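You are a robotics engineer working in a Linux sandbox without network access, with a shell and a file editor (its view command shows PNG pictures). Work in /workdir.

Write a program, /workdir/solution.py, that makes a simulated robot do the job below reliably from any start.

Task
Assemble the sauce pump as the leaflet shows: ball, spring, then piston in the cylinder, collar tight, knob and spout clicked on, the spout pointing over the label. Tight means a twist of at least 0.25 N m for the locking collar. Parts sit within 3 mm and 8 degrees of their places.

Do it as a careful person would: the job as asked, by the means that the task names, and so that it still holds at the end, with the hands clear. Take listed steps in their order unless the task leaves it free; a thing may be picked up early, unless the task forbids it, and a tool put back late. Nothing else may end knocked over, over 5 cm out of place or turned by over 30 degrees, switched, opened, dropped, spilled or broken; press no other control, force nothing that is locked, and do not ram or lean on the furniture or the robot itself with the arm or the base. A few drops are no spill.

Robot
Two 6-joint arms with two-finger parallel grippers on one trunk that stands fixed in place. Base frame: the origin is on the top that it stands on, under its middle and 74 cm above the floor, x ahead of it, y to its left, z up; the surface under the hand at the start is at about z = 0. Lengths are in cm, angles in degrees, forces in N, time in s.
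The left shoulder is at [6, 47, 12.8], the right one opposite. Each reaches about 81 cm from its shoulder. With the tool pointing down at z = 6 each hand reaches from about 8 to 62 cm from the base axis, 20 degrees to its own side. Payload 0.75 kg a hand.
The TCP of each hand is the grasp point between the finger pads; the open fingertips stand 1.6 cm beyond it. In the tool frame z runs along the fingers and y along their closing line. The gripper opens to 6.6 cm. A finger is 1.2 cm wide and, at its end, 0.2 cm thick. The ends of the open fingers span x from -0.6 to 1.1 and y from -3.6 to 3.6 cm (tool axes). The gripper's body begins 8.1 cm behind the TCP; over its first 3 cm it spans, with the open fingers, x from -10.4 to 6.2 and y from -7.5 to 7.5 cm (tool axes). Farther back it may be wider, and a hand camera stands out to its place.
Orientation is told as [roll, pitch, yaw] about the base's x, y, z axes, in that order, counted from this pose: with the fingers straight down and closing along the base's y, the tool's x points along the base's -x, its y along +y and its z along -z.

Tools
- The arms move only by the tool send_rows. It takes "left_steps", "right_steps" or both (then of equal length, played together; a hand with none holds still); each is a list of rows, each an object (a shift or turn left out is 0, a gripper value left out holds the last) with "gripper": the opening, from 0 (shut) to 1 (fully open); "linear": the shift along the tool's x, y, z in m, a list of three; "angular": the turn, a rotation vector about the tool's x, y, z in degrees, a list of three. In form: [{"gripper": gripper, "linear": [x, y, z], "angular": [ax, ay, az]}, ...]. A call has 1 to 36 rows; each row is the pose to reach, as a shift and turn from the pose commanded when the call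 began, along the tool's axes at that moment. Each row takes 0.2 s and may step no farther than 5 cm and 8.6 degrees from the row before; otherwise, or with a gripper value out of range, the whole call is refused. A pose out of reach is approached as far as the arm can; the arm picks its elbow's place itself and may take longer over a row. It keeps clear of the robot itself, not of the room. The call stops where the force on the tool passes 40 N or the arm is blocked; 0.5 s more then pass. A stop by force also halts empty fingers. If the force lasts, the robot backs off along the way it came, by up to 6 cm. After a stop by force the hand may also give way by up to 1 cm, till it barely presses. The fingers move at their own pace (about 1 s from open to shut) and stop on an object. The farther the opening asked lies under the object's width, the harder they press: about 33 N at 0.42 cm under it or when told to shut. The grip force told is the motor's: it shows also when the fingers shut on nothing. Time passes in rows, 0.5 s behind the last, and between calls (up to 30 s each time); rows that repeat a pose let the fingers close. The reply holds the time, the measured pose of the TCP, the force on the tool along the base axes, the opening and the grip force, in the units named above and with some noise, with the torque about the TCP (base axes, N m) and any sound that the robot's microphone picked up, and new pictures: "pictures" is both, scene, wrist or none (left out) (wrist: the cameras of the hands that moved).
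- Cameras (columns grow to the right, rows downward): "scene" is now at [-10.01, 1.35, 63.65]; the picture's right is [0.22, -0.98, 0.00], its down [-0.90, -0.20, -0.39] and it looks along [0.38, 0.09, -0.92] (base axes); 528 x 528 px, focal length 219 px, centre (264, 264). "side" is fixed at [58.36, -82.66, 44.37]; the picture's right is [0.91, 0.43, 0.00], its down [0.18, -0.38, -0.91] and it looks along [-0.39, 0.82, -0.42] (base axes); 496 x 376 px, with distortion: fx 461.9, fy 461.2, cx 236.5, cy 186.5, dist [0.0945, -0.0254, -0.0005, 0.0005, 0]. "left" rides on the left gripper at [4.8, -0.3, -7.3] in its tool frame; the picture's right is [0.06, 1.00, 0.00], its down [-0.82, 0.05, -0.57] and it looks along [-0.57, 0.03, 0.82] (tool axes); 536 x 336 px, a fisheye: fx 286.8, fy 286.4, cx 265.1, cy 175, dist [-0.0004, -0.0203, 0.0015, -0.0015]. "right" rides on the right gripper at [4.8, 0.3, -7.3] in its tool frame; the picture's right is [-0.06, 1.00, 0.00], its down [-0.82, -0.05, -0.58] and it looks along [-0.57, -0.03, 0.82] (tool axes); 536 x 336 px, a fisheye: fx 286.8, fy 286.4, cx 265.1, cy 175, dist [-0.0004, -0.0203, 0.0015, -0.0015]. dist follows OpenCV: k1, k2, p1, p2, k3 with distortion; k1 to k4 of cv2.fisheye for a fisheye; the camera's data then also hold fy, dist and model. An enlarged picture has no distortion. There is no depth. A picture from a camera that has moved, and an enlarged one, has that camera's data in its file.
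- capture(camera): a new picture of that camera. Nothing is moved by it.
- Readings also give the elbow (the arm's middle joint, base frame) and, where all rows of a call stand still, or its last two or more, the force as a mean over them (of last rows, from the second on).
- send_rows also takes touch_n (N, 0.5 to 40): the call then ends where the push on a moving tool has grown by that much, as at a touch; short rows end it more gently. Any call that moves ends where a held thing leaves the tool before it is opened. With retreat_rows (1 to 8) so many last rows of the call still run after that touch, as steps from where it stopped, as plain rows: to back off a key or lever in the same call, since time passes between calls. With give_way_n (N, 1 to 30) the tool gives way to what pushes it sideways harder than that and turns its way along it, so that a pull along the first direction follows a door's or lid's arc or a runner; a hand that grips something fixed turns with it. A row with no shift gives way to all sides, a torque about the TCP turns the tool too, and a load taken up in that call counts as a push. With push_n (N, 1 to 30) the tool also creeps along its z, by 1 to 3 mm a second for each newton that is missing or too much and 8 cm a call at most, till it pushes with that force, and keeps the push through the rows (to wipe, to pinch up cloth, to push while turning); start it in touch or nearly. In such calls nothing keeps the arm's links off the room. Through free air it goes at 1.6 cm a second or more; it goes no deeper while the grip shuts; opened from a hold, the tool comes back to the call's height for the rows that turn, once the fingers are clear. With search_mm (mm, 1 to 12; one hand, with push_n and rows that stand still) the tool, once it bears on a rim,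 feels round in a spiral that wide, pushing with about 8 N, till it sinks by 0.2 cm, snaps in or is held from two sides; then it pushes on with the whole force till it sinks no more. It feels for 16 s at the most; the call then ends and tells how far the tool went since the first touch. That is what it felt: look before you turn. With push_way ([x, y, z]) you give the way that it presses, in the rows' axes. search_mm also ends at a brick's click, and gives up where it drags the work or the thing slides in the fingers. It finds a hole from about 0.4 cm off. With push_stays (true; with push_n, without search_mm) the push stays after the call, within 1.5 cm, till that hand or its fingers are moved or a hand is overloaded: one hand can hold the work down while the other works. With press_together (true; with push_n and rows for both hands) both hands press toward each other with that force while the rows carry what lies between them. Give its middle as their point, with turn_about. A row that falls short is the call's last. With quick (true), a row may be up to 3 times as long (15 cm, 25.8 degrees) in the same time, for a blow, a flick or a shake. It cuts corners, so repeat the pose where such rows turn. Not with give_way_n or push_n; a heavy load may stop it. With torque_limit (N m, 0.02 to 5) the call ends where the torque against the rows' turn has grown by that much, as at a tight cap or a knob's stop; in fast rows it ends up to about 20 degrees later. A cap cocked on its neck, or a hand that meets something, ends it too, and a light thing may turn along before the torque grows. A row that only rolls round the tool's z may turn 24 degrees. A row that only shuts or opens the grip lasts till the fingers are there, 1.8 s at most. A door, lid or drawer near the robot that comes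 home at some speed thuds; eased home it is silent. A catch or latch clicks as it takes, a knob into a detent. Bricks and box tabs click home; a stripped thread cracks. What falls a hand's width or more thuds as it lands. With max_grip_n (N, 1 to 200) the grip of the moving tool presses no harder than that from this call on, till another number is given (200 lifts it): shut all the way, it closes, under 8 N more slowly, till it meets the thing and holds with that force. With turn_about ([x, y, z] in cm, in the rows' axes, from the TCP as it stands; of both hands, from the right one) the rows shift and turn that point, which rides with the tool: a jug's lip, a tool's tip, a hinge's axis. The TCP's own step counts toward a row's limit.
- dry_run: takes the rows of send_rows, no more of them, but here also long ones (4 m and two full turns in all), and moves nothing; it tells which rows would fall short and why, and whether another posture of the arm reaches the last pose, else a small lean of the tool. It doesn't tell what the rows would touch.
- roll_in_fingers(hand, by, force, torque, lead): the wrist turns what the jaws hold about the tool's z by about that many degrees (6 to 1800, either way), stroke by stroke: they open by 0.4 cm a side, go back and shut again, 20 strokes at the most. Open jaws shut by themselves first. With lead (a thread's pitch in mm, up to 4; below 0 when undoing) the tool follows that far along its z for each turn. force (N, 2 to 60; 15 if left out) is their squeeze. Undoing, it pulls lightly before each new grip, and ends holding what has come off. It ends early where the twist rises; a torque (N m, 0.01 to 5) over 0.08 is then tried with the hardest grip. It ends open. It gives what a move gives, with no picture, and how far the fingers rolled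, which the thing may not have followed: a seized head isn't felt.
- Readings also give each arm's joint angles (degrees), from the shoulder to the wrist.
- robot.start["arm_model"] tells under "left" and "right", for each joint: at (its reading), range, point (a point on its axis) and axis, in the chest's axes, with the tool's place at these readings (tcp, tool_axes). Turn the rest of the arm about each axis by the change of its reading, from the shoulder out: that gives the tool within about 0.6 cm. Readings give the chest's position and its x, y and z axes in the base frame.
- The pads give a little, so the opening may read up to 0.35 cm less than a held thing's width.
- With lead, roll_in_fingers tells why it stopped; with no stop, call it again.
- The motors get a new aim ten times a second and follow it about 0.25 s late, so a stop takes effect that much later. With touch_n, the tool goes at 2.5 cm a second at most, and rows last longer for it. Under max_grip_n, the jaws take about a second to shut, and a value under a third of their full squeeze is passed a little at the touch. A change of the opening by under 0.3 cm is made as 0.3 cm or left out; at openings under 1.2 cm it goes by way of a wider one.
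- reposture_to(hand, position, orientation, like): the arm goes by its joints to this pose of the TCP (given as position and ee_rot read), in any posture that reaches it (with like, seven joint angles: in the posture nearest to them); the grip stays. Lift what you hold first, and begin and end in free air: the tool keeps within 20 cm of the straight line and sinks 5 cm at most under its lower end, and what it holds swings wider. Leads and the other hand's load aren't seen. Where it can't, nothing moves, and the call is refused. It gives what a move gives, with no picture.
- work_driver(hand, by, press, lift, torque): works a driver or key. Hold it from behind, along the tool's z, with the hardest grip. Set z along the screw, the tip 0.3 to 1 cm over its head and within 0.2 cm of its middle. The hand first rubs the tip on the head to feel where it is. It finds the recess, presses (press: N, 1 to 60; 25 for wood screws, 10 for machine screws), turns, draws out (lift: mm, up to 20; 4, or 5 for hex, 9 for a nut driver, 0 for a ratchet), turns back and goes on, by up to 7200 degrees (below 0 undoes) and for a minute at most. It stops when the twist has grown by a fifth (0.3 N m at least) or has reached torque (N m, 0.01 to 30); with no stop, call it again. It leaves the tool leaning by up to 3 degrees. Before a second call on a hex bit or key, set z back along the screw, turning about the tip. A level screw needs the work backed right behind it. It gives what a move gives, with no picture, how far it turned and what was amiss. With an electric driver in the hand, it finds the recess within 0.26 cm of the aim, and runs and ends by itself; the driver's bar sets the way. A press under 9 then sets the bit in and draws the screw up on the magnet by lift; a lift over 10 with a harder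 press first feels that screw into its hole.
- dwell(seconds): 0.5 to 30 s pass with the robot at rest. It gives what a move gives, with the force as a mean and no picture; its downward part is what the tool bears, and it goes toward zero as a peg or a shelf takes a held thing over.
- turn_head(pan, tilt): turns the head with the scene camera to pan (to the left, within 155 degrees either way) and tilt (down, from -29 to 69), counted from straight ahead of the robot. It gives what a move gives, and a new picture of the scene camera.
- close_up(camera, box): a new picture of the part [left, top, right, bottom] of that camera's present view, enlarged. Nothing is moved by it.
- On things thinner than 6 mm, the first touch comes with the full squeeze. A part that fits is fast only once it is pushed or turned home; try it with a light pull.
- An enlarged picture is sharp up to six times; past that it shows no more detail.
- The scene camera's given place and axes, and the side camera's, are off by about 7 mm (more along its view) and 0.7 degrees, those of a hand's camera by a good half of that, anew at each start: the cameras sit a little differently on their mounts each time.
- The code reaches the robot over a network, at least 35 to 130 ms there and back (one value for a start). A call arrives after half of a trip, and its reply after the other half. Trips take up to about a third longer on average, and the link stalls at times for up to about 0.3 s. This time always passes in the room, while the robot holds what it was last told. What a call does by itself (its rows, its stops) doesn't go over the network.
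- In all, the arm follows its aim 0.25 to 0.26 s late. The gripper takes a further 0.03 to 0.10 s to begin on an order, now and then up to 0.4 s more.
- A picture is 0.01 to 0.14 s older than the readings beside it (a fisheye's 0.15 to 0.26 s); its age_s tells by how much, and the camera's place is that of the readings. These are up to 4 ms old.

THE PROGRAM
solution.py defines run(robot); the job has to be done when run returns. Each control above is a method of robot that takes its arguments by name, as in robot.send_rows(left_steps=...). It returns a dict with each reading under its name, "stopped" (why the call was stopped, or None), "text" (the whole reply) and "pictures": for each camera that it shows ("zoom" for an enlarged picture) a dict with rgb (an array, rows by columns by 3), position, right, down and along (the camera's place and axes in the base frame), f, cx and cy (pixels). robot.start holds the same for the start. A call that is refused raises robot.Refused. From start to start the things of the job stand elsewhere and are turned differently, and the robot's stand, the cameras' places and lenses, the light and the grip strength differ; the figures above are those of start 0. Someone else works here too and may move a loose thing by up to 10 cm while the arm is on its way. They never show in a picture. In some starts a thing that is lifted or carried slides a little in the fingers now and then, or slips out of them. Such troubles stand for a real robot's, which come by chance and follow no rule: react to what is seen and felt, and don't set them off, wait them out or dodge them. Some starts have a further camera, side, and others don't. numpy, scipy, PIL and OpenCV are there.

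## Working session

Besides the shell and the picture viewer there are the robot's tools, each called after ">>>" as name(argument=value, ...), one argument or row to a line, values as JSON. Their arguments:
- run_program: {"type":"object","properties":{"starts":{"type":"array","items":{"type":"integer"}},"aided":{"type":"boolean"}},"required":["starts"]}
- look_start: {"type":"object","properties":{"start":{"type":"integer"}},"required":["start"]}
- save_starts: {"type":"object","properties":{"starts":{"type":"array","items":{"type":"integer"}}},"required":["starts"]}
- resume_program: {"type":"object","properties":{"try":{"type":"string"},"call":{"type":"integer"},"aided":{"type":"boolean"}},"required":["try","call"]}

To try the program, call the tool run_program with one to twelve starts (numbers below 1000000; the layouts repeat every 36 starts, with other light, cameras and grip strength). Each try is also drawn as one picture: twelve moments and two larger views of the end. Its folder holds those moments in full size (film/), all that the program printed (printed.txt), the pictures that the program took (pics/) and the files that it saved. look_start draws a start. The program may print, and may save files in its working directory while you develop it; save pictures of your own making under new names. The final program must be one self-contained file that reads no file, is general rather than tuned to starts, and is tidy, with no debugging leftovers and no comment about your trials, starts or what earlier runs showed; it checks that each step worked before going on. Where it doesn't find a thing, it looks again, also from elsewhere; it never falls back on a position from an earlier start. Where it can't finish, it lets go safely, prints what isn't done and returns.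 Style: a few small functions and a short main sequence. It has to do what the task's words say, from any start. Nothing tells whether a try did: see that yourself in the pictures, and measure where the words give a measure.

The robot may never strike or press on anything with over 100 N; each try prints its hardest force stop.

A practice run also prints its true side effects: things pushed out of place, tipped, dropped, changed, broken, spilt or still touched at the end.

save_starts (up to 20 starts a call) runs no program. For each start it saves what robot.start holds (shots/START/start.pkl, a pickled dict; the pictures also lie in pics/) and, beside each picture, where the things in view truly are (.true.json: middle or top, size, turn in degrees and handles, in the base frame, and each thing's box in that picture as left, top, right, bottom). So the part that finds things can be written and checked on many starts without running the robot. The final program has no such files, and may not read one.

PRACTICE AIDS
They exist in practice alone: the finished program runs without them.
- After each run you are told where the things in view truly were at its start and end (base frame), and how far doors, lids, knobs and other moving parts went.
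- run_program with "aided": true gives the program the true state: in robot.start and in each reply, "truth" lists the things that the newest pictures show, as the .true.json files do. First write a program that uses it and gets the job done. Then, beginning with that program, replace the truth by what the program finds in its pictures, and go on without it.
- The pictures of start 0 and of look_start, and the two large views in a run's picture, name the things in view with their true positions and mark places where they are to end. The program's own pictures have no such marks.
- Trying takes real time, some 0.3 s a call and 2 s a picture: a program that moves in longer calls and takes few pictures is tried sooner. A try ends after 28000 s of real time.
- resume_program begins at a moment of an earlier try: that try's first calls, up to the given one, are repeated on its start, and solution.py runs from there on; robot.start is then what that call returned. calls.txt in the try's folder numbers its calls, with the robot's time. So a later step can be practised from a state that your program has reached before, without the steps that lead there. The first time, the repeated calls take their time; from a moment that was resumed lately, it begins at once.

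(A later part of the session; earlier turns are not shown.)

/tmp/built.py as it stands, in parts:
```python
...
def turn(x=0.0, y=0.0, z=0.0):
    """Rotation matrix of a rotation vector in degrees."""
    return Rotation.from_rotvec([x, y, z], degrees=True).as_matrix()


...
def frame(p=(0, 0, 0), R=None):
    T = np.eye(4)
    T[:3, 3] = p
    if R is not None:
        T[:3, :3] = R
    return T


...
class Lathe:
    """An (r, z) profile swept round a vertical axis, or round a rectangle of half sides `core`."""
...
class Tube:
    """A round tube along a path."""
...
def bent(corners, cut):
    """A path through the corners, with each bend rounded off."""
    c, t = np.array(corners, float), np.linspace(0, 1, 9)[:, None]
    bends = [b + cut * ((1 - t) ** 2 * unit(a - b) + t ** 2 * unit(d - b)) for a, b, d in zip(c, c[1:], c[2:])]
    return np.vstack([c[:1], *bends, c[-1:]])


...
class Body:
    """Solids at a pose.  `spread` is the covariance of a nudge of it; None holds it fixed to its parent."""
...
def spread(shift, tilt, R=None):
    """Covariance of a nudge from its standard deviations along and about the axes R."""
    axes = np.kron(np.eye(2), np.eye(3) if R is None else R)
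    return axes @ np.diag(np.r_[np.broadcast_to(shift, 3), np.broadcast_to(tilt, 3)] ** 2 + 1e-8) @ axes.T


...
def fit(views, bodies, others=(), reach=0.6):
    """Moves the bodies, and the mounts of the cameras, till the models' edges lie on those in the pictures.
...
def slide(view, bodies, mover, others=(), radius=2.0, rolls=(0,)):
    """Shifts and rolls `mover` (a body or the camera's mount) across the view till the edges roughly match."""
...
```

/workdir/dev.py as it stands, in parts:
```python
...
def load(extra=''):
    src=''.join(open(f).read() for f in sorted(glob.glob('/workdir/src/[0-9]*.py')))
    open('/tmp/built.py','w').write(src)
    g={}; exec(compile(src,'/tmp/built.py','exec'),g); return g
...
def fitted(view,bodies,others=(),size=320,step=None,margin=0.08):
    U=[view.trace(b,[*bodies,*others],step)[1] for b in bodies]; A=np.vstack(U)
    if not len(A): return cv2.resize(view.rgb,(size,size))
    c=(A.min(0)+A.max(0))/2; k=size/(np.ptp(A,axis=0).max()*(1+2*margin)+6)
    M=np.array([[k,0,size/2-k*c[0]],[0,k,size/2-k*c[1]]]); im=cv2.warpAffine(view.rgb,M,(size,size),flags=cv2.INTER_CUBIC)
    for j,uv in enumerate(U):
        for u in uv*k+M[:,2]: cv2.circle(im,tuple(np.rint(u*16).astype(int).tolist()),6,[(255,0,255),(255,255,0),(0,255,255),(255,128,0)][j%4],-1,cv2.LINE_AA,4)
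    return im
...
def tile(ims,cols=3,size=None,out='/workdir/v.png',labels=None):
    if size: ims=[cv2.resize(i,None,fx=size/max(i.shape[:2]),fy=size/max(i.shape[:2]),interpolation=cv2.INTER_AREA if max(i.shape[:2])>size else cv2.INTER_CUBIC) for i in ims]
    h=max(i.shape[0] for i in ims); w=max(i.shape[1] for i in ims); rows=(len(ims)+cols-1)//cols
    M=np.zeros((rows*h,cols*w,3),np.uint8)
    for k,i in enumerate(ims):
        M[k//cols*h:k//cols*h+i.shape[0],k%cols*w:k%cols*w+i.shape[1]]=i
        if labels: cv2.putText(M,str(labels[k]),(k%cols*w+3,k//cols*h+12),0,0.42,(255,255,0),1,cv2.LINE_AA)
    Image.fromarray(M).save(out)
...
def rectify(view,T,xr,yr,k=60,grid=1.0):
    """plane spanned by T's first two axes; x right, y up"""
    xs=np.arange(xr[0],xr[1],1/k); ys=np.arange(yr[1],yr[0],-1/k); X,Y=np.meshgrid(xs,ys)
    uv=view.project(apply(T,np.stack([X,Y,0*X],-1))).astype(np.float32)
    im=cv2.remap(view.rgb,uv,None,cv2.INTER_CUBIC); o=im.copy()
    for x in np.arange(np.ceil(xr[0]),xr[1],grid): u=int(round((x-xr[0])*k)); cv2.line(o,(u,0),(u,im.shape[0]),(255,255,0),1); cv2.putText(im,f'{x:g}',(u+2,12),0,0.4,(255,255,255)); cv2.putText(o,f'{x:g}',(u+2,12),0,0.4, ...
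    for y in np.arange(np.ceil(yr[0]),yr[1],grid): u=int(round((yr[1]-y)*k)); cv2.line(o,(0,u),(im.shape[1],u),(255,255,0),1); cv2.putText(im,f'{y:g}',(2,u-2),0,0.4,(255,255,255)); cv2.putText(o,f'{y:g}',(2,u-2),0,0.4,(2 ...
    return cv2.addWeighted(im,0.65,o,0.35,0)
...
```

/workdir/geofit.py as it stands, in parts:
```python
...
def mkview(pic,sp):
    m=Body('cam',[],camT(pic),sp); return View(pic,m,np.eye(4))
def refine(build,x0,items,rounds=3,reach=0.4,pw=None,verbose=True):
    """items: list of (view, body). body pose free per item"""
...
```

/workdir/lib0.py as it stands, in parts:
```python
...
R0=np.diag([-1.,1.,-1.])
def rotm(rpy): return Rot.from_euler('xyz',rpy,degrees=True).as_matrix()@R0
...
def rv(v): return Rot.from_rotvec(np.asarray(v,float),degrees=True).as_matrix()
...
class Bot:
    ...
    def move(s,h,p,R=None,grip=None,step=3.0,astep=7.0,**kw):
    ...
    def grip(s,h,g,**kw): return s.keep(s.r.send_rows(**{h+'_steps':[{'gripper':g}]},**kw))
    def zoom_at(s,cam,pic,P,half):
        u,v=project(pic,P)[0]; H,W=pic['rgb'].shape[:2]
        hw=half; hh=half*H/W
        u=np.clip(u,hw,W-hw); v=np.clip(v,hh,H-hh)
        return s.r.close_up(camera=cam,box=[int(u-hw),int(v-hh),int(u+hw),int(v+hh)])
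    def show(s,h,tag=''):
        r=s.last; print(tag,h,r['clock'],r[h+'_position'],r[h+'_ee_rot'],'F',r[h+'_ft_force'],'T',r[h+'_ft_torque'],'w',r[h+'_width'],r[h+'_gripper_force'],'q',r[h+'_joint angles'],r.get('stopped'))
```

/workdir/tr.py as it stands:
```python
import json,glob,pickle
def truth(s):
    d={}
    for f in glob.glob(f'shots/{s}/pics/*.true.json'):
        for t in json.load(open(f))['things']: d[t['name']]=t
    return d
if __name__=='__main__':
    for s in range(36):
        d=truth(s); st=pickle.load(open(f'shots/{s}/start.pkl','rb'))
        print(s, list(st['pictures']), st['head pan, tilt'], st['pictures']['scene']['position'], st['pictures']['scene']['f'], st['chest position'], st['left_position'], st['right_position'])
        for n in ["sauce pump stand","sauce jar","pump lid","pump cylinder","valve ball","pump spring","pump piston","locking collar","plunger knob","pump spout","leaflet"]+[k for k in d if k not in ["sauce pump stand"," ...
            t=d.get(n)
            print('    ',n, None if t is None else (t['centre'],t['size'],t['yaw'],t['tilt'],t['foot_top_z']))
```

View /workdir/v.png

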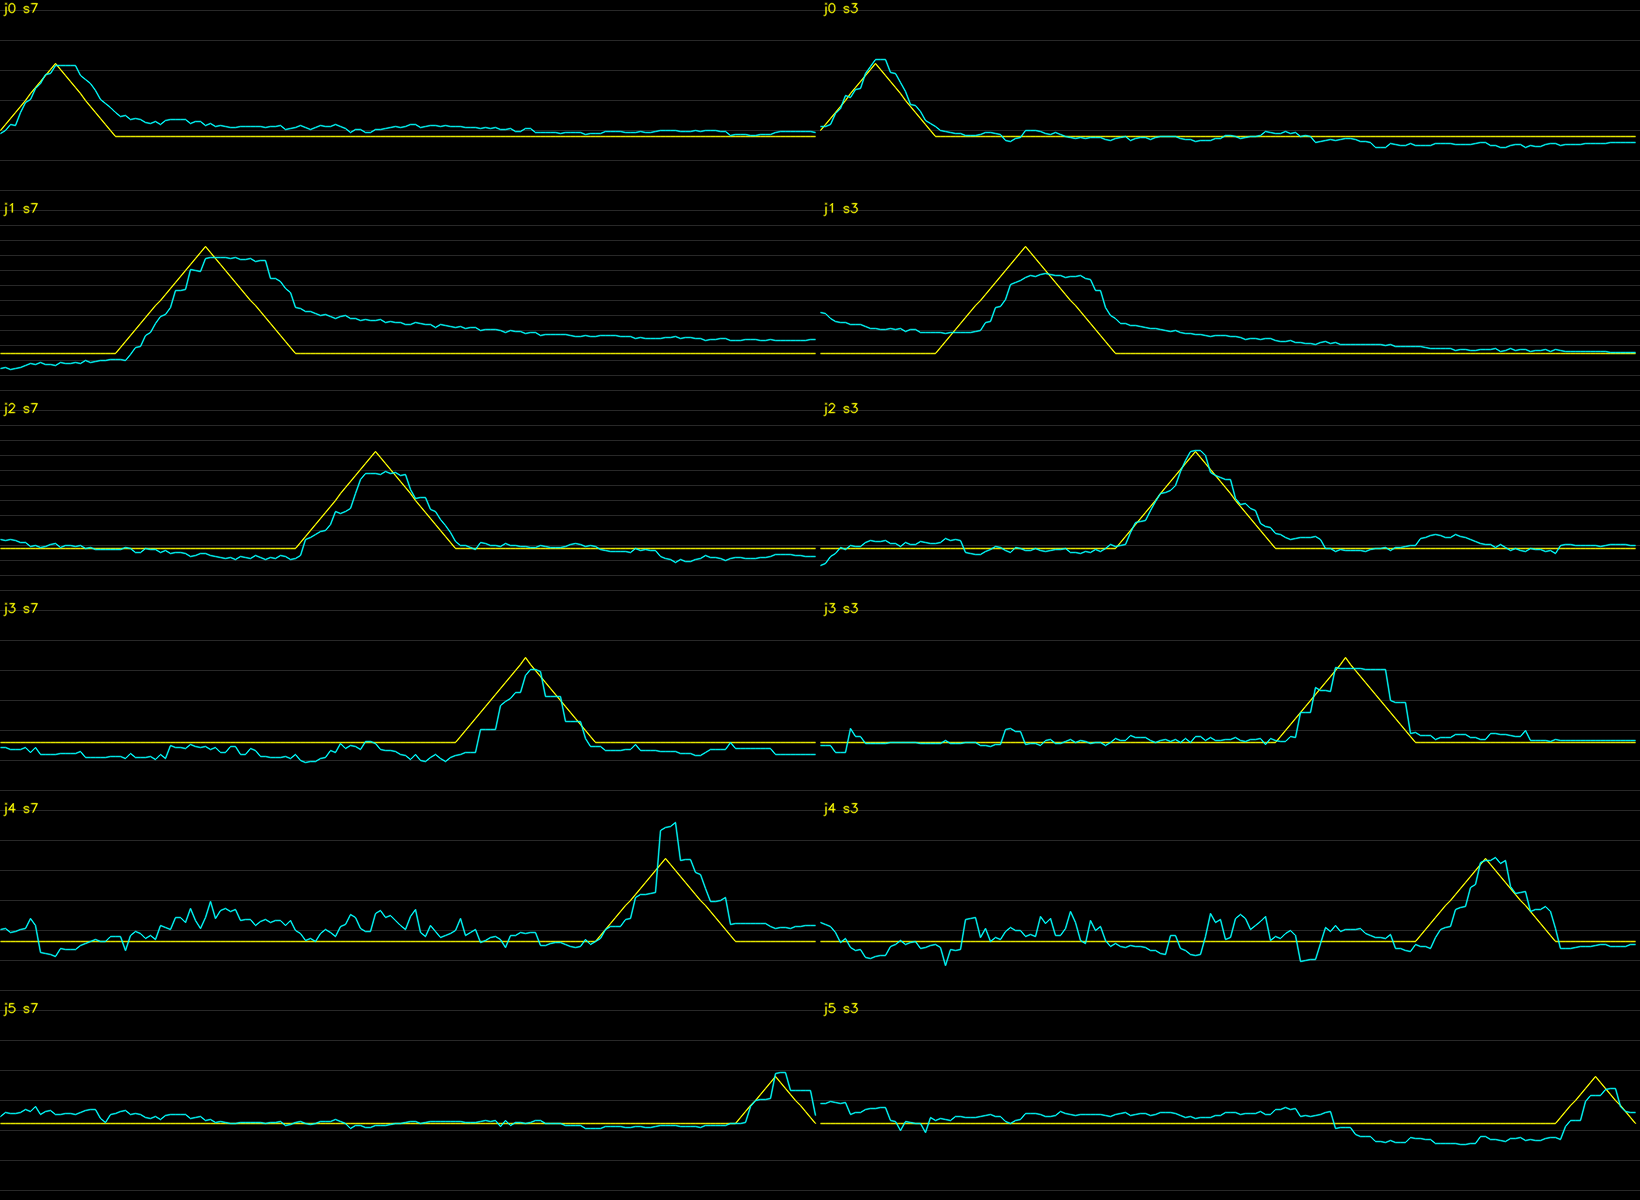

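```bash
cd /workdir; python3 g8.py | grep -E "^tb"; cat > exp/e6.py <<'E'
def run(robot):
    b=Bot(robot)
    T={t['name']:t for t in robot.start['truth']}
    D=[]
    def rec(tag,r,h=None):
        D.append(dict(tag=tag,pic=r['pictures']['zoom'],hand=h,read={k:v for k,v in b.last.items() if k not in('pictures','text','arm_model')}))
    side=robot.start['pictures']['side']
    b.move('left',[30,47,24],rotm([0,0,0]))
    for yaw in (20,110):
        for g in (1,0.3):
            b.move('right',[36,-33,14],rotm([0,0,yaw]),grip=g); b.move('right',[36,-33,14],rotm([0,0,yaw]))
            rec('grip',b.zoom_at('side',side,np.array([36,-33,22]),170),'right')
    b.grip('right',1)
    c=np.array(T['pump spout']['centre']); h='right'
    for yaw,tilt,roll in ((0,-20,0),(0,10,0),(90,-20,0),(-90,0,0),(60,10,10),(-45,20,-10),(140,0,0)):
        az=np.degrees(np.arctan2(c[1]+47,c[0]-6))
        R=rv([0,0,az])@rv([0,0,yaw])@rv([0,-tilt,0])@rv([roll,0,0])@R0
        al=R@np.array([-0.3,0,0.954])
        p=c-al*20-R@np.array([4.8,0,-7.3])
        b.move(h,p,R); r=b.move(h,p,R); b.show(h,'sp')
        rec('spout',robot.close_up(camera=h,box=[165,0,365,200]),h)
    pickle.dump(D,open('d.pkl','wb'))
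E
cat lib0.py exp/e6.py > solution.py; python3 - <<'E'
from tr import truth
for s in (9,19,24,33): print(s,truth(s)['pump spout'])
E
```

```text
tb 3 left 14 mad [0.08 0.12 0.18 0.29 0.26 0.11] q0=0.7 q1=-1.3 q2=0.7 q3=-1.2 q4=2.6 q5=-0.8 b0=1.4 t0=0.2 b1=-0.2 t1=-0.1 b2=-0.2 t2=0.1
tb 3 right 20 mad [0.1  0.04 0.11 0.48 0.2  0.13] q0=0.8 q1=0.5 q2=-0.8 q3=-3.5 q4=-2.7 q5=-4.7 b0=-1.3 t0=0.1 b1=0.0 t1=0.1 b2=-0.3 t2=-0.1
tb 7 left 17 mad [0.07 0.07 0.14 0.28 0.14 0.15] q0=-0.4 q1=-0.6 q2=0.2 q3=1.1 q4=-0.8 q5=0.9 b0=-0.1 t0=0.1 b1=0.1 t1=-0.1 b2=-0.4 t2=0.0
tb 7 right 6 mad [0.06 0.05 0.1  0.41 0.21 0.14] q0=-1.3 q1=-0.5 q2=1.1 q3=1.6 q4=-1.6 q5=1.4 b0=-0.3 t0=0.1 b1=0.1 t1=0.1 b2=-1.1 t2=-1.3
tbg 3 left 14 mad [0.06 0.1  0.06 0.19 0.23 0.08] q0=0.5 q1=-0.5 q2=4.2 q3=-1.1 q4=2.8 q5=-1.1 g1=-0.4 g2=-4.1 g3=0.4 g4=0.4 b0=1.2 t0=0.2 b1=-0.1 t1=-0.0 b2=-0.4 t2=-0.0
tbg 3 right 20 mad [0.12 0.04 0.1  0.32 0.22 0.11] q0=0.9 q1=0.6 q2=-0.7 q3=-3.5 q4=-2.5 q5=-4.7 g1=0.0 g2=-0.3 g3=-1.0 g4=-0.6 b0=-1.3 t0=0.1 b1=0.0 t1=0.1 b2=-0.6 t2=-0.3
tbg 7 left 17 mad [0.04 0.05 0.06 0.16 0.2  0.15] q0=-0.7 q1=0.6 q2=1.0 q3=1.2 q4=-0.9 q5=0.5 g1=-0.7 g2=-1.3 g3=-0.5 g4=1.0 b0=-0.5 t0=0.1 b1=0.1 t1=-0.1 b2=-0.2 t2=0.1
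tbg 7 right 6 mad [0.03 0.04 0.08 0.18 0.12 0.11] q0=-1.3 q1=1.5 q2=-0.1 q3=1.5 q4=-1.6 q5=1.5 g1=-1.8 g2=0.4 g3=-1.7 g4=0.6 b0=-0.7 t0=0.1 b1=-0.1 t1=0.1 b2=-0.9 t2=-1.0
tbgr 3 left 14 mad [0.05 0.1  0.07 0.16 0.21 0.09] q0=0.5 q1=-0.5 q2=4.4 q3=-1.2 q4=2.7 q5=-0.5 g1=-0.4 g2=-4.2 g3=0.6 g4=0.6 b0=1.2 t0=0.2 r0=0.1 b1=-0.2 t1=-0.0 r1=-0.1 b2=-0.3 t2=0.0 r2=0.6
tbgr 3 right 20 mad [0.12 0.03 0.1  0.28 0.23 0.1 ] q0=0.8 q1=0.6 q2=-1.1 q3=-3.5 q4=-2.4 q5=-2.2 g1=0.0 g2=-0.0 g3=-1.4 g4=-0.8 b0=-1.3 t0=0.1 r0=-0.0 b1=0.1 t1=0.1 r1=0.2 b2=-0.8 t2=-0.4 r2=-2.5
tbgr 7 left 17 mad [0.03 0.05 0.06 0.18 0.25 0.16] q0=-0.7 q1=0.6 q2=1.2 q3=1.2 q4=-0.9 q5=0.2 g1=-0.7 g2=-1.5 g3=-0.3 g4=1.0 b0=-0.4 t0=0.1 r0=-0.0 b1=0.1 t1=-0.1 r1=-0.1 b2=-0.2 t2=0.1 r2=-0.3
tbgr 7 right 6 mad [0.03 0.03 0.07 0.1  0.12 0.12] q0=-0.9 q1=1.2 q2=-0.0 q3=1.6 q4=-1.5 q5=1.0 g1=-1.5 g2=0.4 g3=-1.7 g4=-0.4 b0=-0.5 t0=0.1 r0=0.2 b1=-0.3 t1=0.1 r1=-0.2 b2=-1.1 t2=-1.2 r2=1.0
9 {'name': 'pump spout', 'centre': [33.5, -21.6, 0.9], 'size': [1.9, 7.7, 6.5], 'yaw': 131.0, 'tilt': 97, 'foot_top_z': [-0.5, 2.2], 'box': [1, 49, 41, 110]}
19 {'name': 'pump spout', 'centre': [36.2, -28.1, 0.9], 'size': [1.9, 7.7, 6.5], 'yaw': -158.0, 'tilt': 97, 'foot_top_z': [-0.5, 2.2], 'box': [-29, 55, 16, 114]}
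24 {'name': 'pump spout', 'centre': [37.1, -24.1, 0.9], 'size': [1.9, 7.7, 6.5], 'yaw': 101.0, 'tilt': 97, 'foot_top_z': [-0.5, 2.2], 'box': [15, 80, 47, 135]}
33 {'name': 'pump spout', 'centre': [35.6, -32.7, 0.9], 'size': [1.9, 7.7, 6.5], 'yaw': -148.0, 'tilt': 97, 'foot_top_z': [-0.5, 2.2], 'box': [-20, 30, 27, 89]}
```

>>> run_program(
  starts=[19],
  aided=true,
)

```text
start 19: the program ran to its end; ended at 47 s after 35 calls; force stops 0; side effects: none; picture: runs/012_start19/film.png
truly, at the start (base frame, cm): sauce pump stand middle [48.3, 2.5, 4.3], turned 91.0 degrees; sauce jar middle [17.2, 0.0, 4.3], turned 119.0 degrees; pump lid middle [16.2, 32.6, 1.6], turned -24.0 degrees; pump cylinder middle [19.4, -44.8, 5.4], turned 3.0 degrees; valve ball middle [28.5, -28.0, 2.8], turned -90.0 degrees; pump spring middle [34.5, -19.3, 2.4], turned 11.0 degrees; pump piston middle [16.1, -37.9, 3.9], turned -172.0 degrees; locking collar middle [51.6, 39.1, 1.4], turned -93.0 degrees; plunger knob middle [34.6, 9.4, 1.4], turned 92.0 degrees; pump spout middle [36.2, -28.1, 0.9], turned -158.0 degrees; leaflet middle [55.4, -28.7, 13.3], turned -96.0 degrees
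truly, at the end (base frame, cm): sauce pump stand middle [48.3, 2.5, 4.3], turned 91.0 degrees; sauce jar middle [17.2, 0.0, 4.3], turned 119.0 degrees; pump lid middle [16.2, 32.6, 1.6], turned -24.0 degrees; pump cylinder middle [19.4, -44.8, 5.4], turned 3.0 degrees; valve ball middle [28.5, -28.0, 2.8], turned -90.0 degrees; pump spring middle [34.5, -19.3, 2.4], turned 11.0 degrees; pump piston middle [16.1, -37.9, 3.9], turned -172.0 degrees; locking collar middle [51.6, 39.1, 1.4], turned -93.0 degrees; plunger knob middle [34.6, 9.4, 1.4], turned 92.0 degrees; pump spout middle [36.2, -28.1, 0.9], turned -158.0 degrees; leaflet middle [55.4, -28.7, 13.3], turned -96.0 degrees; tined rotor middle [31.0, 85.5, 6.1], turned -90.0 degrees
sp right 21.2 [38.68, -26.56, 12.42] [0.0, 20.2, 31.8] F [-7.0, -4.8, 1.5] T [-0.13, 0.03, 0.05] w 6.61 0.1 q [32.0, 21.2, 0.0, 83.2, 0.0, 95.8, 0.1] None
sp right 23.6 [33.4, -29.86, 12.29] [-0.2, -10.2, 32.2] F [8.9, 4.6, -2.3] T [0.08, 0.04, 0.0] w 6.61 0.0 q [32.2, -9.3, 0.0, 121.7, -0.2, 57.5, 0.0] None
sp right 27.9 [34.62, -25.68, 12.47] [-0.1, 20.1, 122.2] F [-7.9, -7.8, -1.9] T [0.27, -0.11, 0.01] w 6.61 0.1 q [47.4, 5.6, 0.0, 105.6, -20.1, 75.1, -68.5] None
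sp right 32.3 [35.25, -25.98, 11.89] [10.6, 7.3, -137.4] F [7.6, 6.2, -1.6] T [0.03, 0.04, -0.02] w 6.61 0.1 q [41.5, -0.7, 0.0, 113.3, -12.0, 60.4, -175.2] None
sp right 37.5 [38.26, -31.25, 12.2] [9.8, -10.2, 91.5] F [1.6, 0.4, 4.8] T [0.0, 0.23, 0.06] w 6.61 0.0 q [19.1, 7.2, 0.0, 102.8, 12.9, 76.8, -77.1] None
sp right 42.1 [31.67, -24.99, 11.31] [-10.2, -19.9, -13.1] F [-5.2, -8.3, -2.8] T [0.25, -0.06, 0.09] w 6.61 0.1 q [53.5, 1.0, 0.0, 114.5, -23.9, 68.2, 78.1] None
sp right 47.1 [35.74, -27.18, 12.46] [5.1, -7.9, -136.8] F [-9.7, -6.1, -3.6] T [0.13, -0.24, 0.06] w 6.61 0.1 q [37.0, 7.4, 0.0, 101.3, -6.1, 78.6, 175.0] None
```

```bash
cd /workdir; cat > p2.py <<'E'
from dev import *
D=pickle.load(open('runs/012_start19/d.pkl','rb'))
tile([d['pic']['rgb'] for d in D],4,size=460)
E
python3 p2.py
```

```text
(no output)
```

View /workdir/v.png

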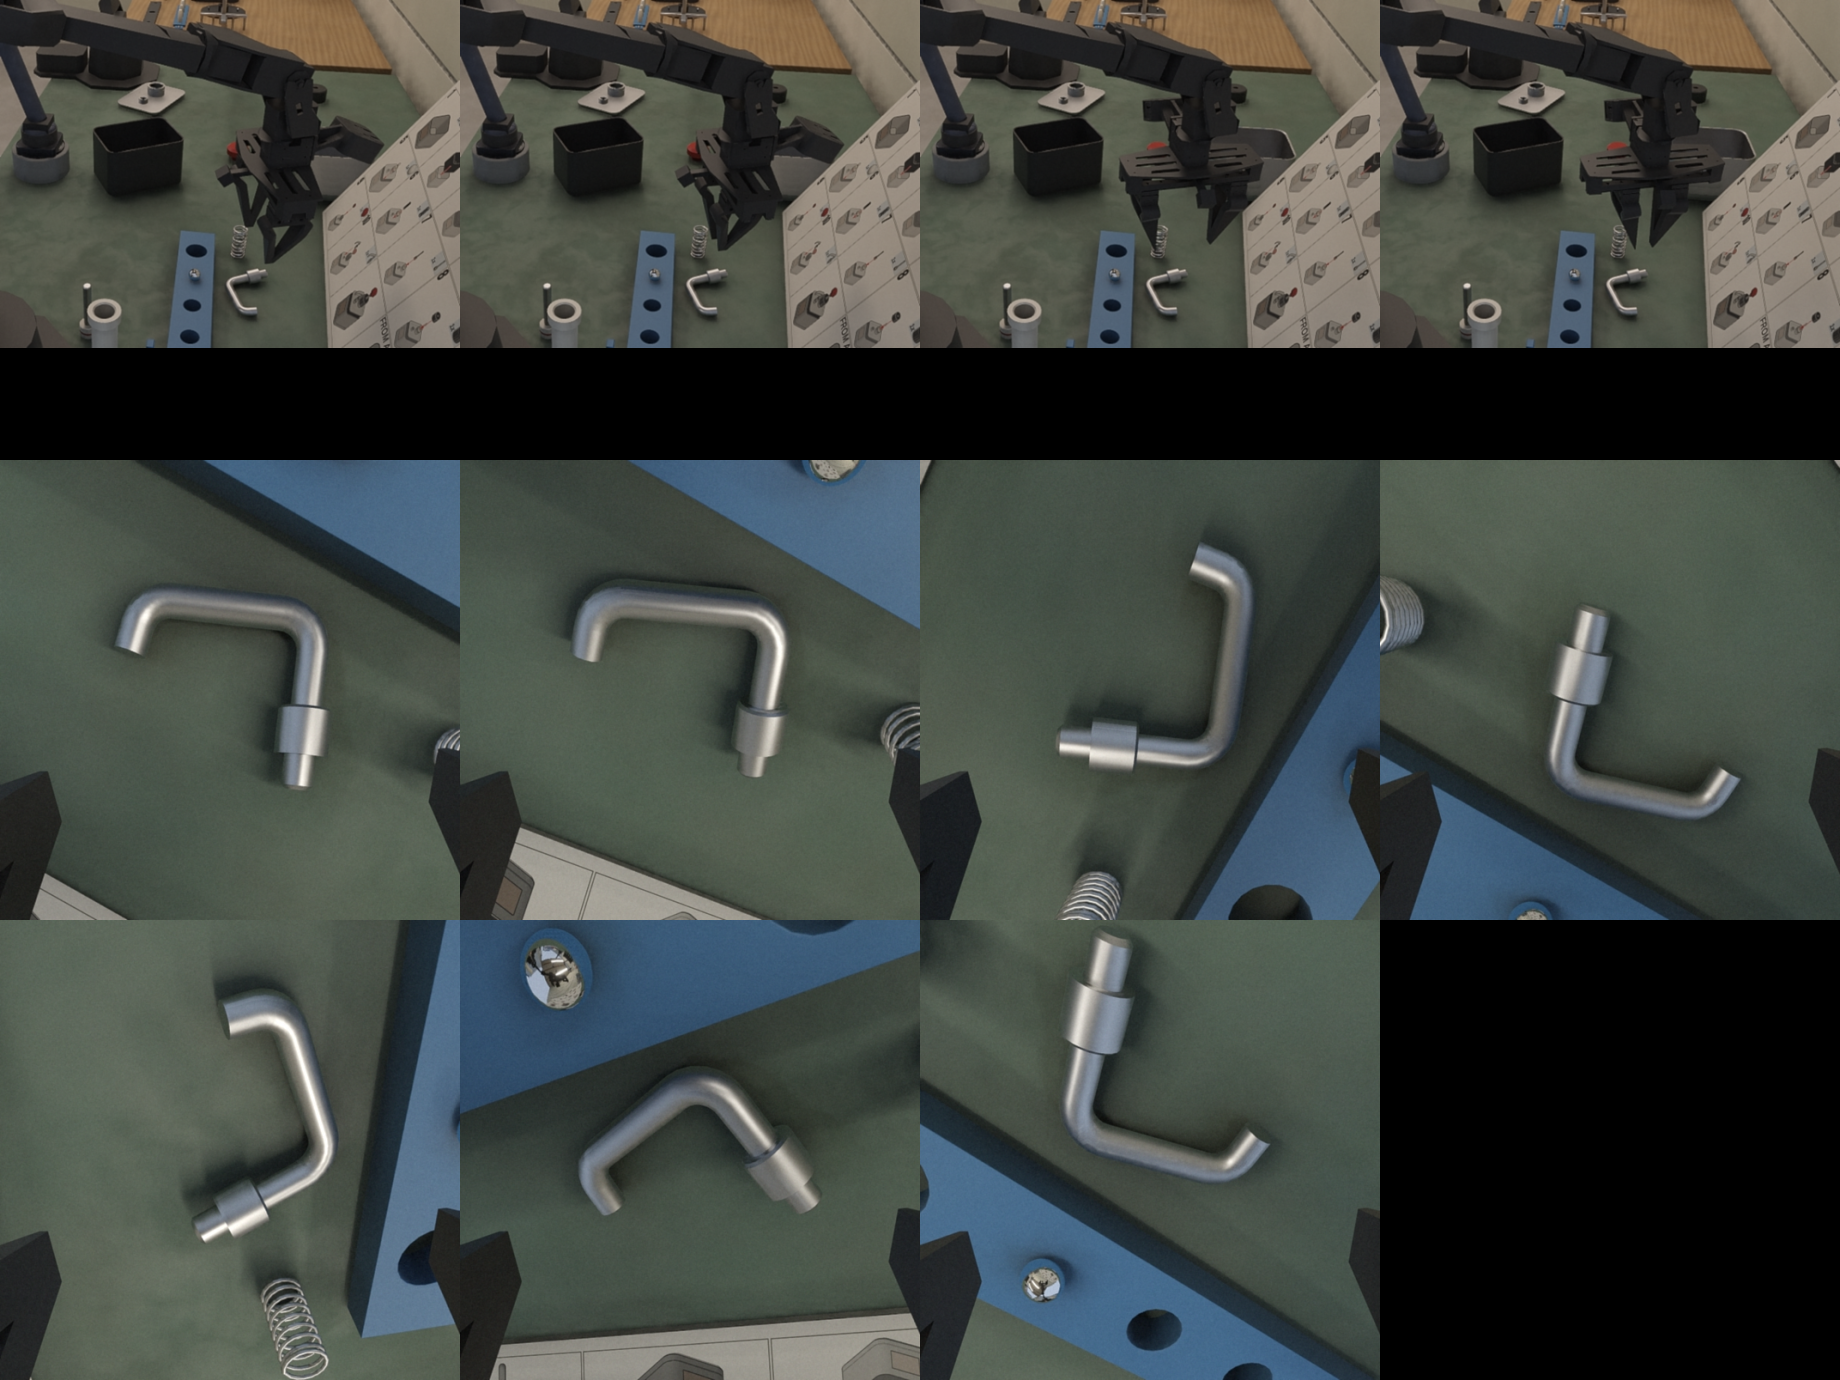

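```bash
cd /workdir; cat geofit.py g3.py
```

```text
from dev import *
from scipy.optimize import least_squares
from tr import truth
def mkview(pic,sp):
    m=Body('cam',[],camT(pic),sp); return View(pic,m,np.eye(4))
def refine(build,x0,items,rounds=3,reach=0.4,pw=None,verbose=True):
    """items: list of (view, body). body pose free per item"""
    names=list(x0); x=np.array([x0[k] for k in names],float); xi=x.copy()
    for it in range(rounds):
        sol=build(**dict(zip(names,x))); obs=[]
        for v,b in items:
            b.solids=sol; fit([v],[b],reach=reach if it==0 else 0.2)
            P,uv,n=v.trace(b,(),0.12); sc=v.picture['f']/np.linalg.norm(b.p-v.eye)
            pl,st=v.edges_near(uv,n,max(3,int(sc*(0.2 if it==0 else 0.1))),4)
            like=st*np.exp(-0.5*(pl/(sc*(0.1 if it==0 else 0.05)+0.7))**2); k=like.argmax(1); ok=like.max(1)>0.3
            obs.append(((uv+n*pl[np.arange(len(k)),k][:,None])[ok],P[ok],sc))
        # linearise
        def curves(sol,v,T):
            f=[e for s in sol for e in s.edges(apply(inv(T),v.eye),0.03)]
            return apply(T,np.vstack([e[0] for e in f])),np.vstack([e[1] for e in f])@T[:3,:3].T
        def res(sol,v,T,o):
            P,a=curves(sol,v,T); i=cKDTree(P).query(o[1])[1]; uv=v.project(P[i]); w=unit(v.project(P[i]+0.01*a[i])-uv)
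            return np.sum((o[0]-uv)*w[:,::-1]*[1,-1],1)
        sols=[build(**dict(zip(names,x+0.01*e))) for e in np.eye(len(x))]
        rows=[];rs=[]
        for k,((v,b),o) in enumerate(zip(items,obs)):
            r=res(sol,v,b.T,o); J=np.zeros((len(r),len(x)+6*len(items)))
            for j,s in enumerate(sols): J[:,j]=(res(s,v,b.T,o)-r)/0.01
            for j in range(6): J[:,len(x)+6*k+j]=(res(sol,v,nudged(b.T,np.eye(6)[j]*(0.01 if j<3 else 0.1)),o)-r)/(0.01 if j<3 else 0.1)
            rows.append(J); rs.append(r)
        J=np.vstack(rows); r=np.concatenate(rs); ok=np.abs(J[:,:len(x)]).max(1)<400; J=J[ok]; r=r[ok]; d=np.zeros(J.shape[1])
        pr=np.r_[np.full(len(x),1/0.2**2),np.tile([1,1,1,0.3,0.3,0.3],len(items))]
        for _ in range(10):
            w=1/(1+((r+J@d)/0.7)**2); H=(J.T*w)@J+np.diag(pr); d=np.linalg.solve(H,-(J.T*w)@r)
        x=x+d[:len(x)]
        for k,(v,b) in enumerate(items): b.T=nudged(b.T,d[len(x)+6*k:len(x)+6*k+6])
        sd=np.sqrt(np.diag(np.linalg.inv(H)))
        if it==rounds-1: print(it,'mad px',round(np.median(np.abs(r+J@d)),2),' '.join(f'{n}={a:.3f}({s:.3f})' for n,a,s in zip(names,x,sd)))
    for v,b in items: b.solids=build(**dict(zip(names,x)))
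    print('match',[round(b.match,2) for v,b in items])
    return dict(zip(names,x))
def items_for(D,name,solids,start=0,kinds=('hand','side','scene'),T=None,skip=()):
    tr={NAMES[k]:v for k,v in truth(start).items()}[name]; out=[]
    for i,d in enumerate(D):
        kind,n=d['tag'].split(' ',1)
        if NAMES.get(n,n)!=name or kind not in kinds or i in skip: continue
        v=mkview(d['pic'],spread(0.7,4) if kind=='hand' else spread(0.7,0.7))
        b=Body(name,solids,frame([*tr['centre'][:2],0],turn(z=tr['yaw'])) if T is None else T.copy(),step=0.15)
        slide(v,[b],v.mount,radius=3.5); fit([v],[b],reach=0.7); out.append((v,b))
    return out
def show(items,cols=5,size=320,step=0.25): tile([fitted(v,[b],size=size,step=step) for v,b in items],cols)
from geofit import *
D=pickle.load(open('geo0.pkl','rb'))
out=[]
def pis(R=1.05,z0=0.1,z1=0.7,z2=1.0,z3=1.7,r=0.49,z4=7.65,rt=0.38):
    return [Lathe([(0,0),(0.9,0),(R,z0),(R,z1),(R,z2),(R,z3),(r,z3+0.1),(r,z4),(rt,7.8),(0,7.8)],rims=[2,3,4,5,7,8])]
it=items_for(D,'piston',pis()); refine(pis,dict(z0=0.1,z1=0.7,z2=1.0,z3=1.7,r=0.49,z4=7.65,rt=0.38),it,5); out+=it[1:3]
def bent(c,cut):
    c=np.array(c,float); t=np.linspace(0,1,9)[:,None]; o=[c[:1]]
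    for a,b,d in zip(c,c[1:],c[2:]): o.append((1-t)**2*(b+cut*unit(a-b))+2*t*(1-t)*b+t**2*(b+cut*unit(d-b)))
    return np.vstack(o+[c[-1:]])
def spout(rp=0.5,zs=1.2,zt=2.9,rt=0.55,H=6.0,H2=6.3,L1=5.6,L=6.2,cut=1.3,zn=4.4):
    path=bent([[0,0,zt],[0,0,H],[0,-L1,H2],[0,-L,zn]],cut)
    return [Lathe([(0,0),(rp-0.1,0),(rp,0.15),(rp,zs),(0.95,zs),(0.95,zt),(0,zt)],rims=[1,3,4,5]),Tube(path,rt)]
R=turn(z=286)@turn(y=-90)@turn(x=0); T=frame([42.2,-31.3,0.9],R)
it=items_for(D,'spout',spout(),T=T)
for v,b in it: b.spread=spread(0.3,8); v.mount.spread=None; fit([v],[b],reach=0.7)
refine(spout,dict(rp=0.5,zs=1.2,zt=2.9,rt=0.55,H=6.0,H2=6.3,L1=5.6,L=6.2,cut=1.3,zn=4.4),it,4); 
refine(spout,dict(rp=0.5,zs=1.2,zt=2.9,rt=0.55,H=6.0,H2=6.3,L1=5.6,L=6.2,cut=1.3,zn=4.4),it,6,reach=0.7); out+=it
for v,b in it[:2]: print(b.T[:3])
def spr(R=0.92,w=0.08,z0=0.1,z1=0.3,z2=4.5,t=0.75):
    a=np.linspace(0,9,500); return [Tube(np.c_[R*np.cos(a*2*np.pi),R*np.sin(a*2*np.pi),np.interp(a,[0,t,9-t,9],[z0,z1,z2,4.72])],w)]
it=items_for(D,'spring',spr()); refine(spr,dict(R=0.92,w=0.08,z0=0.1,z1=0.3,z2=4.5,t=0.75),it,6,reach=0.3); out+=it
tile([fitted(v,[b],size=320,step=0.2) for v,b in out],5)
```

```bash
cd /workdir; cat > g9.py <<'E'
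from geofit import *
D=[d for d in pickle.load(open('runs/012_start19/d.pkl','rb')) if d['tag']=='spout']
def spout(rp=0.54,zs=1.25,zt=2.88,rt=0.54,H=6.0,H2=6.0,L1=5.7,L=6.3,cut=1.4,zn=4.2,c=0.15,re=0.42):
    path=bent([[0,0,zt],[0,0,H],[0,-L1,H2],[0,-L,zn]],cut)
    return [Lathe([(0,0),(re,0),(rp,c),(rp,zs),(0.95,zs),(0.95,zt),(0,zt)],rims=[1,2,4,5]),Tube(path,rt)]
R=turn(z=-158+180)@turn(y=-97); c=np.array([36.2,-28.1,0.9]); T=frame(c-R@[0,-2.9,3.25],R)
it=[]
for d in D:
    v=mkview(d['pic'],spread(0.7,3)); b=Body('s',spout(),T.copy(),step=0.15)
    slide(v,[b],v.mount,radius=3.5,rolls=range(-12,13,3)); fit([v],[b],reach=0.7); it.append((v,b)); print(b.match)
x=dict(rp=0.54,zs=1.25,zt=2.88,rt=0.54,H=6.0,H2=6.0,L1=5.7,L=6.3,cut=1.4,zn=4.2,c=0.15,re=0.42)
for k in range(3): x=refine(spout,x,it,4,reach=0.5)
ims=[fitted(v,[b],size=400,step=0.2) for v,b in it]
v,b=it[3]; ims.append(rectify(v,b.T@frame(R=np.array([[0,0,1],[1,0,0],[0,1,0.]])),(-7.5,1.5),(-1,7.5),k=47))
tile(ims,4)
E
python3 g9.py
```

```text
0.3130851889905368
0.35014517616379376
0.32150732131875637
0.3112929652882602
0.30505371685468
0.47447969385022154
0.3743230687506917
3 mad px 0.31 rp=0.548(0.005) zs=1.262(0.006) zt=2.863(0.006) rt=0.545(0.002) H=6.001(0.008) H2=5.976(0.011) L1=5.928(0.018) L=6.229(0.042) cut=1.366(0.016) zn=4.141(0.181) c=0.143(0.006) re=0.308(0.017)
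match [0.36, 0.4, 0.35, 0.33, 0.33, 0.52, 0.37]
3 mad px 0.3 rp=0.549(0.005) zs=1.246(0.007) zt=2.848(0.007) rt=0.546(0.002) H=5.992(0.007) H2=5.958(0.012) L1=6.005(0.019) L=6.205(0.024) cut=1.359(0.016) zn=4.058(0.196) c=0.130(0.007) re=0.327(0.016)
match [0.36, 0.42, 0.34, 0.32, 0.33, 0.56, 0.38]
3 mad px 0.29 rp=0.550(0.005) zs=1.230(0.007) zt=2.831(0.007) rt=0.547(0.002) H=5.975(0.008) H2=5.943(0.012) L1=6.012(0.019) L=6.188(0.018) cut=1.363(0.016) zn=4.166(0.085) c=0.118(0.007) re=0.270(0.026)
match [0.35, 0.41, 0.35, 0.32, 0.33, 0.55, 0.38]
```

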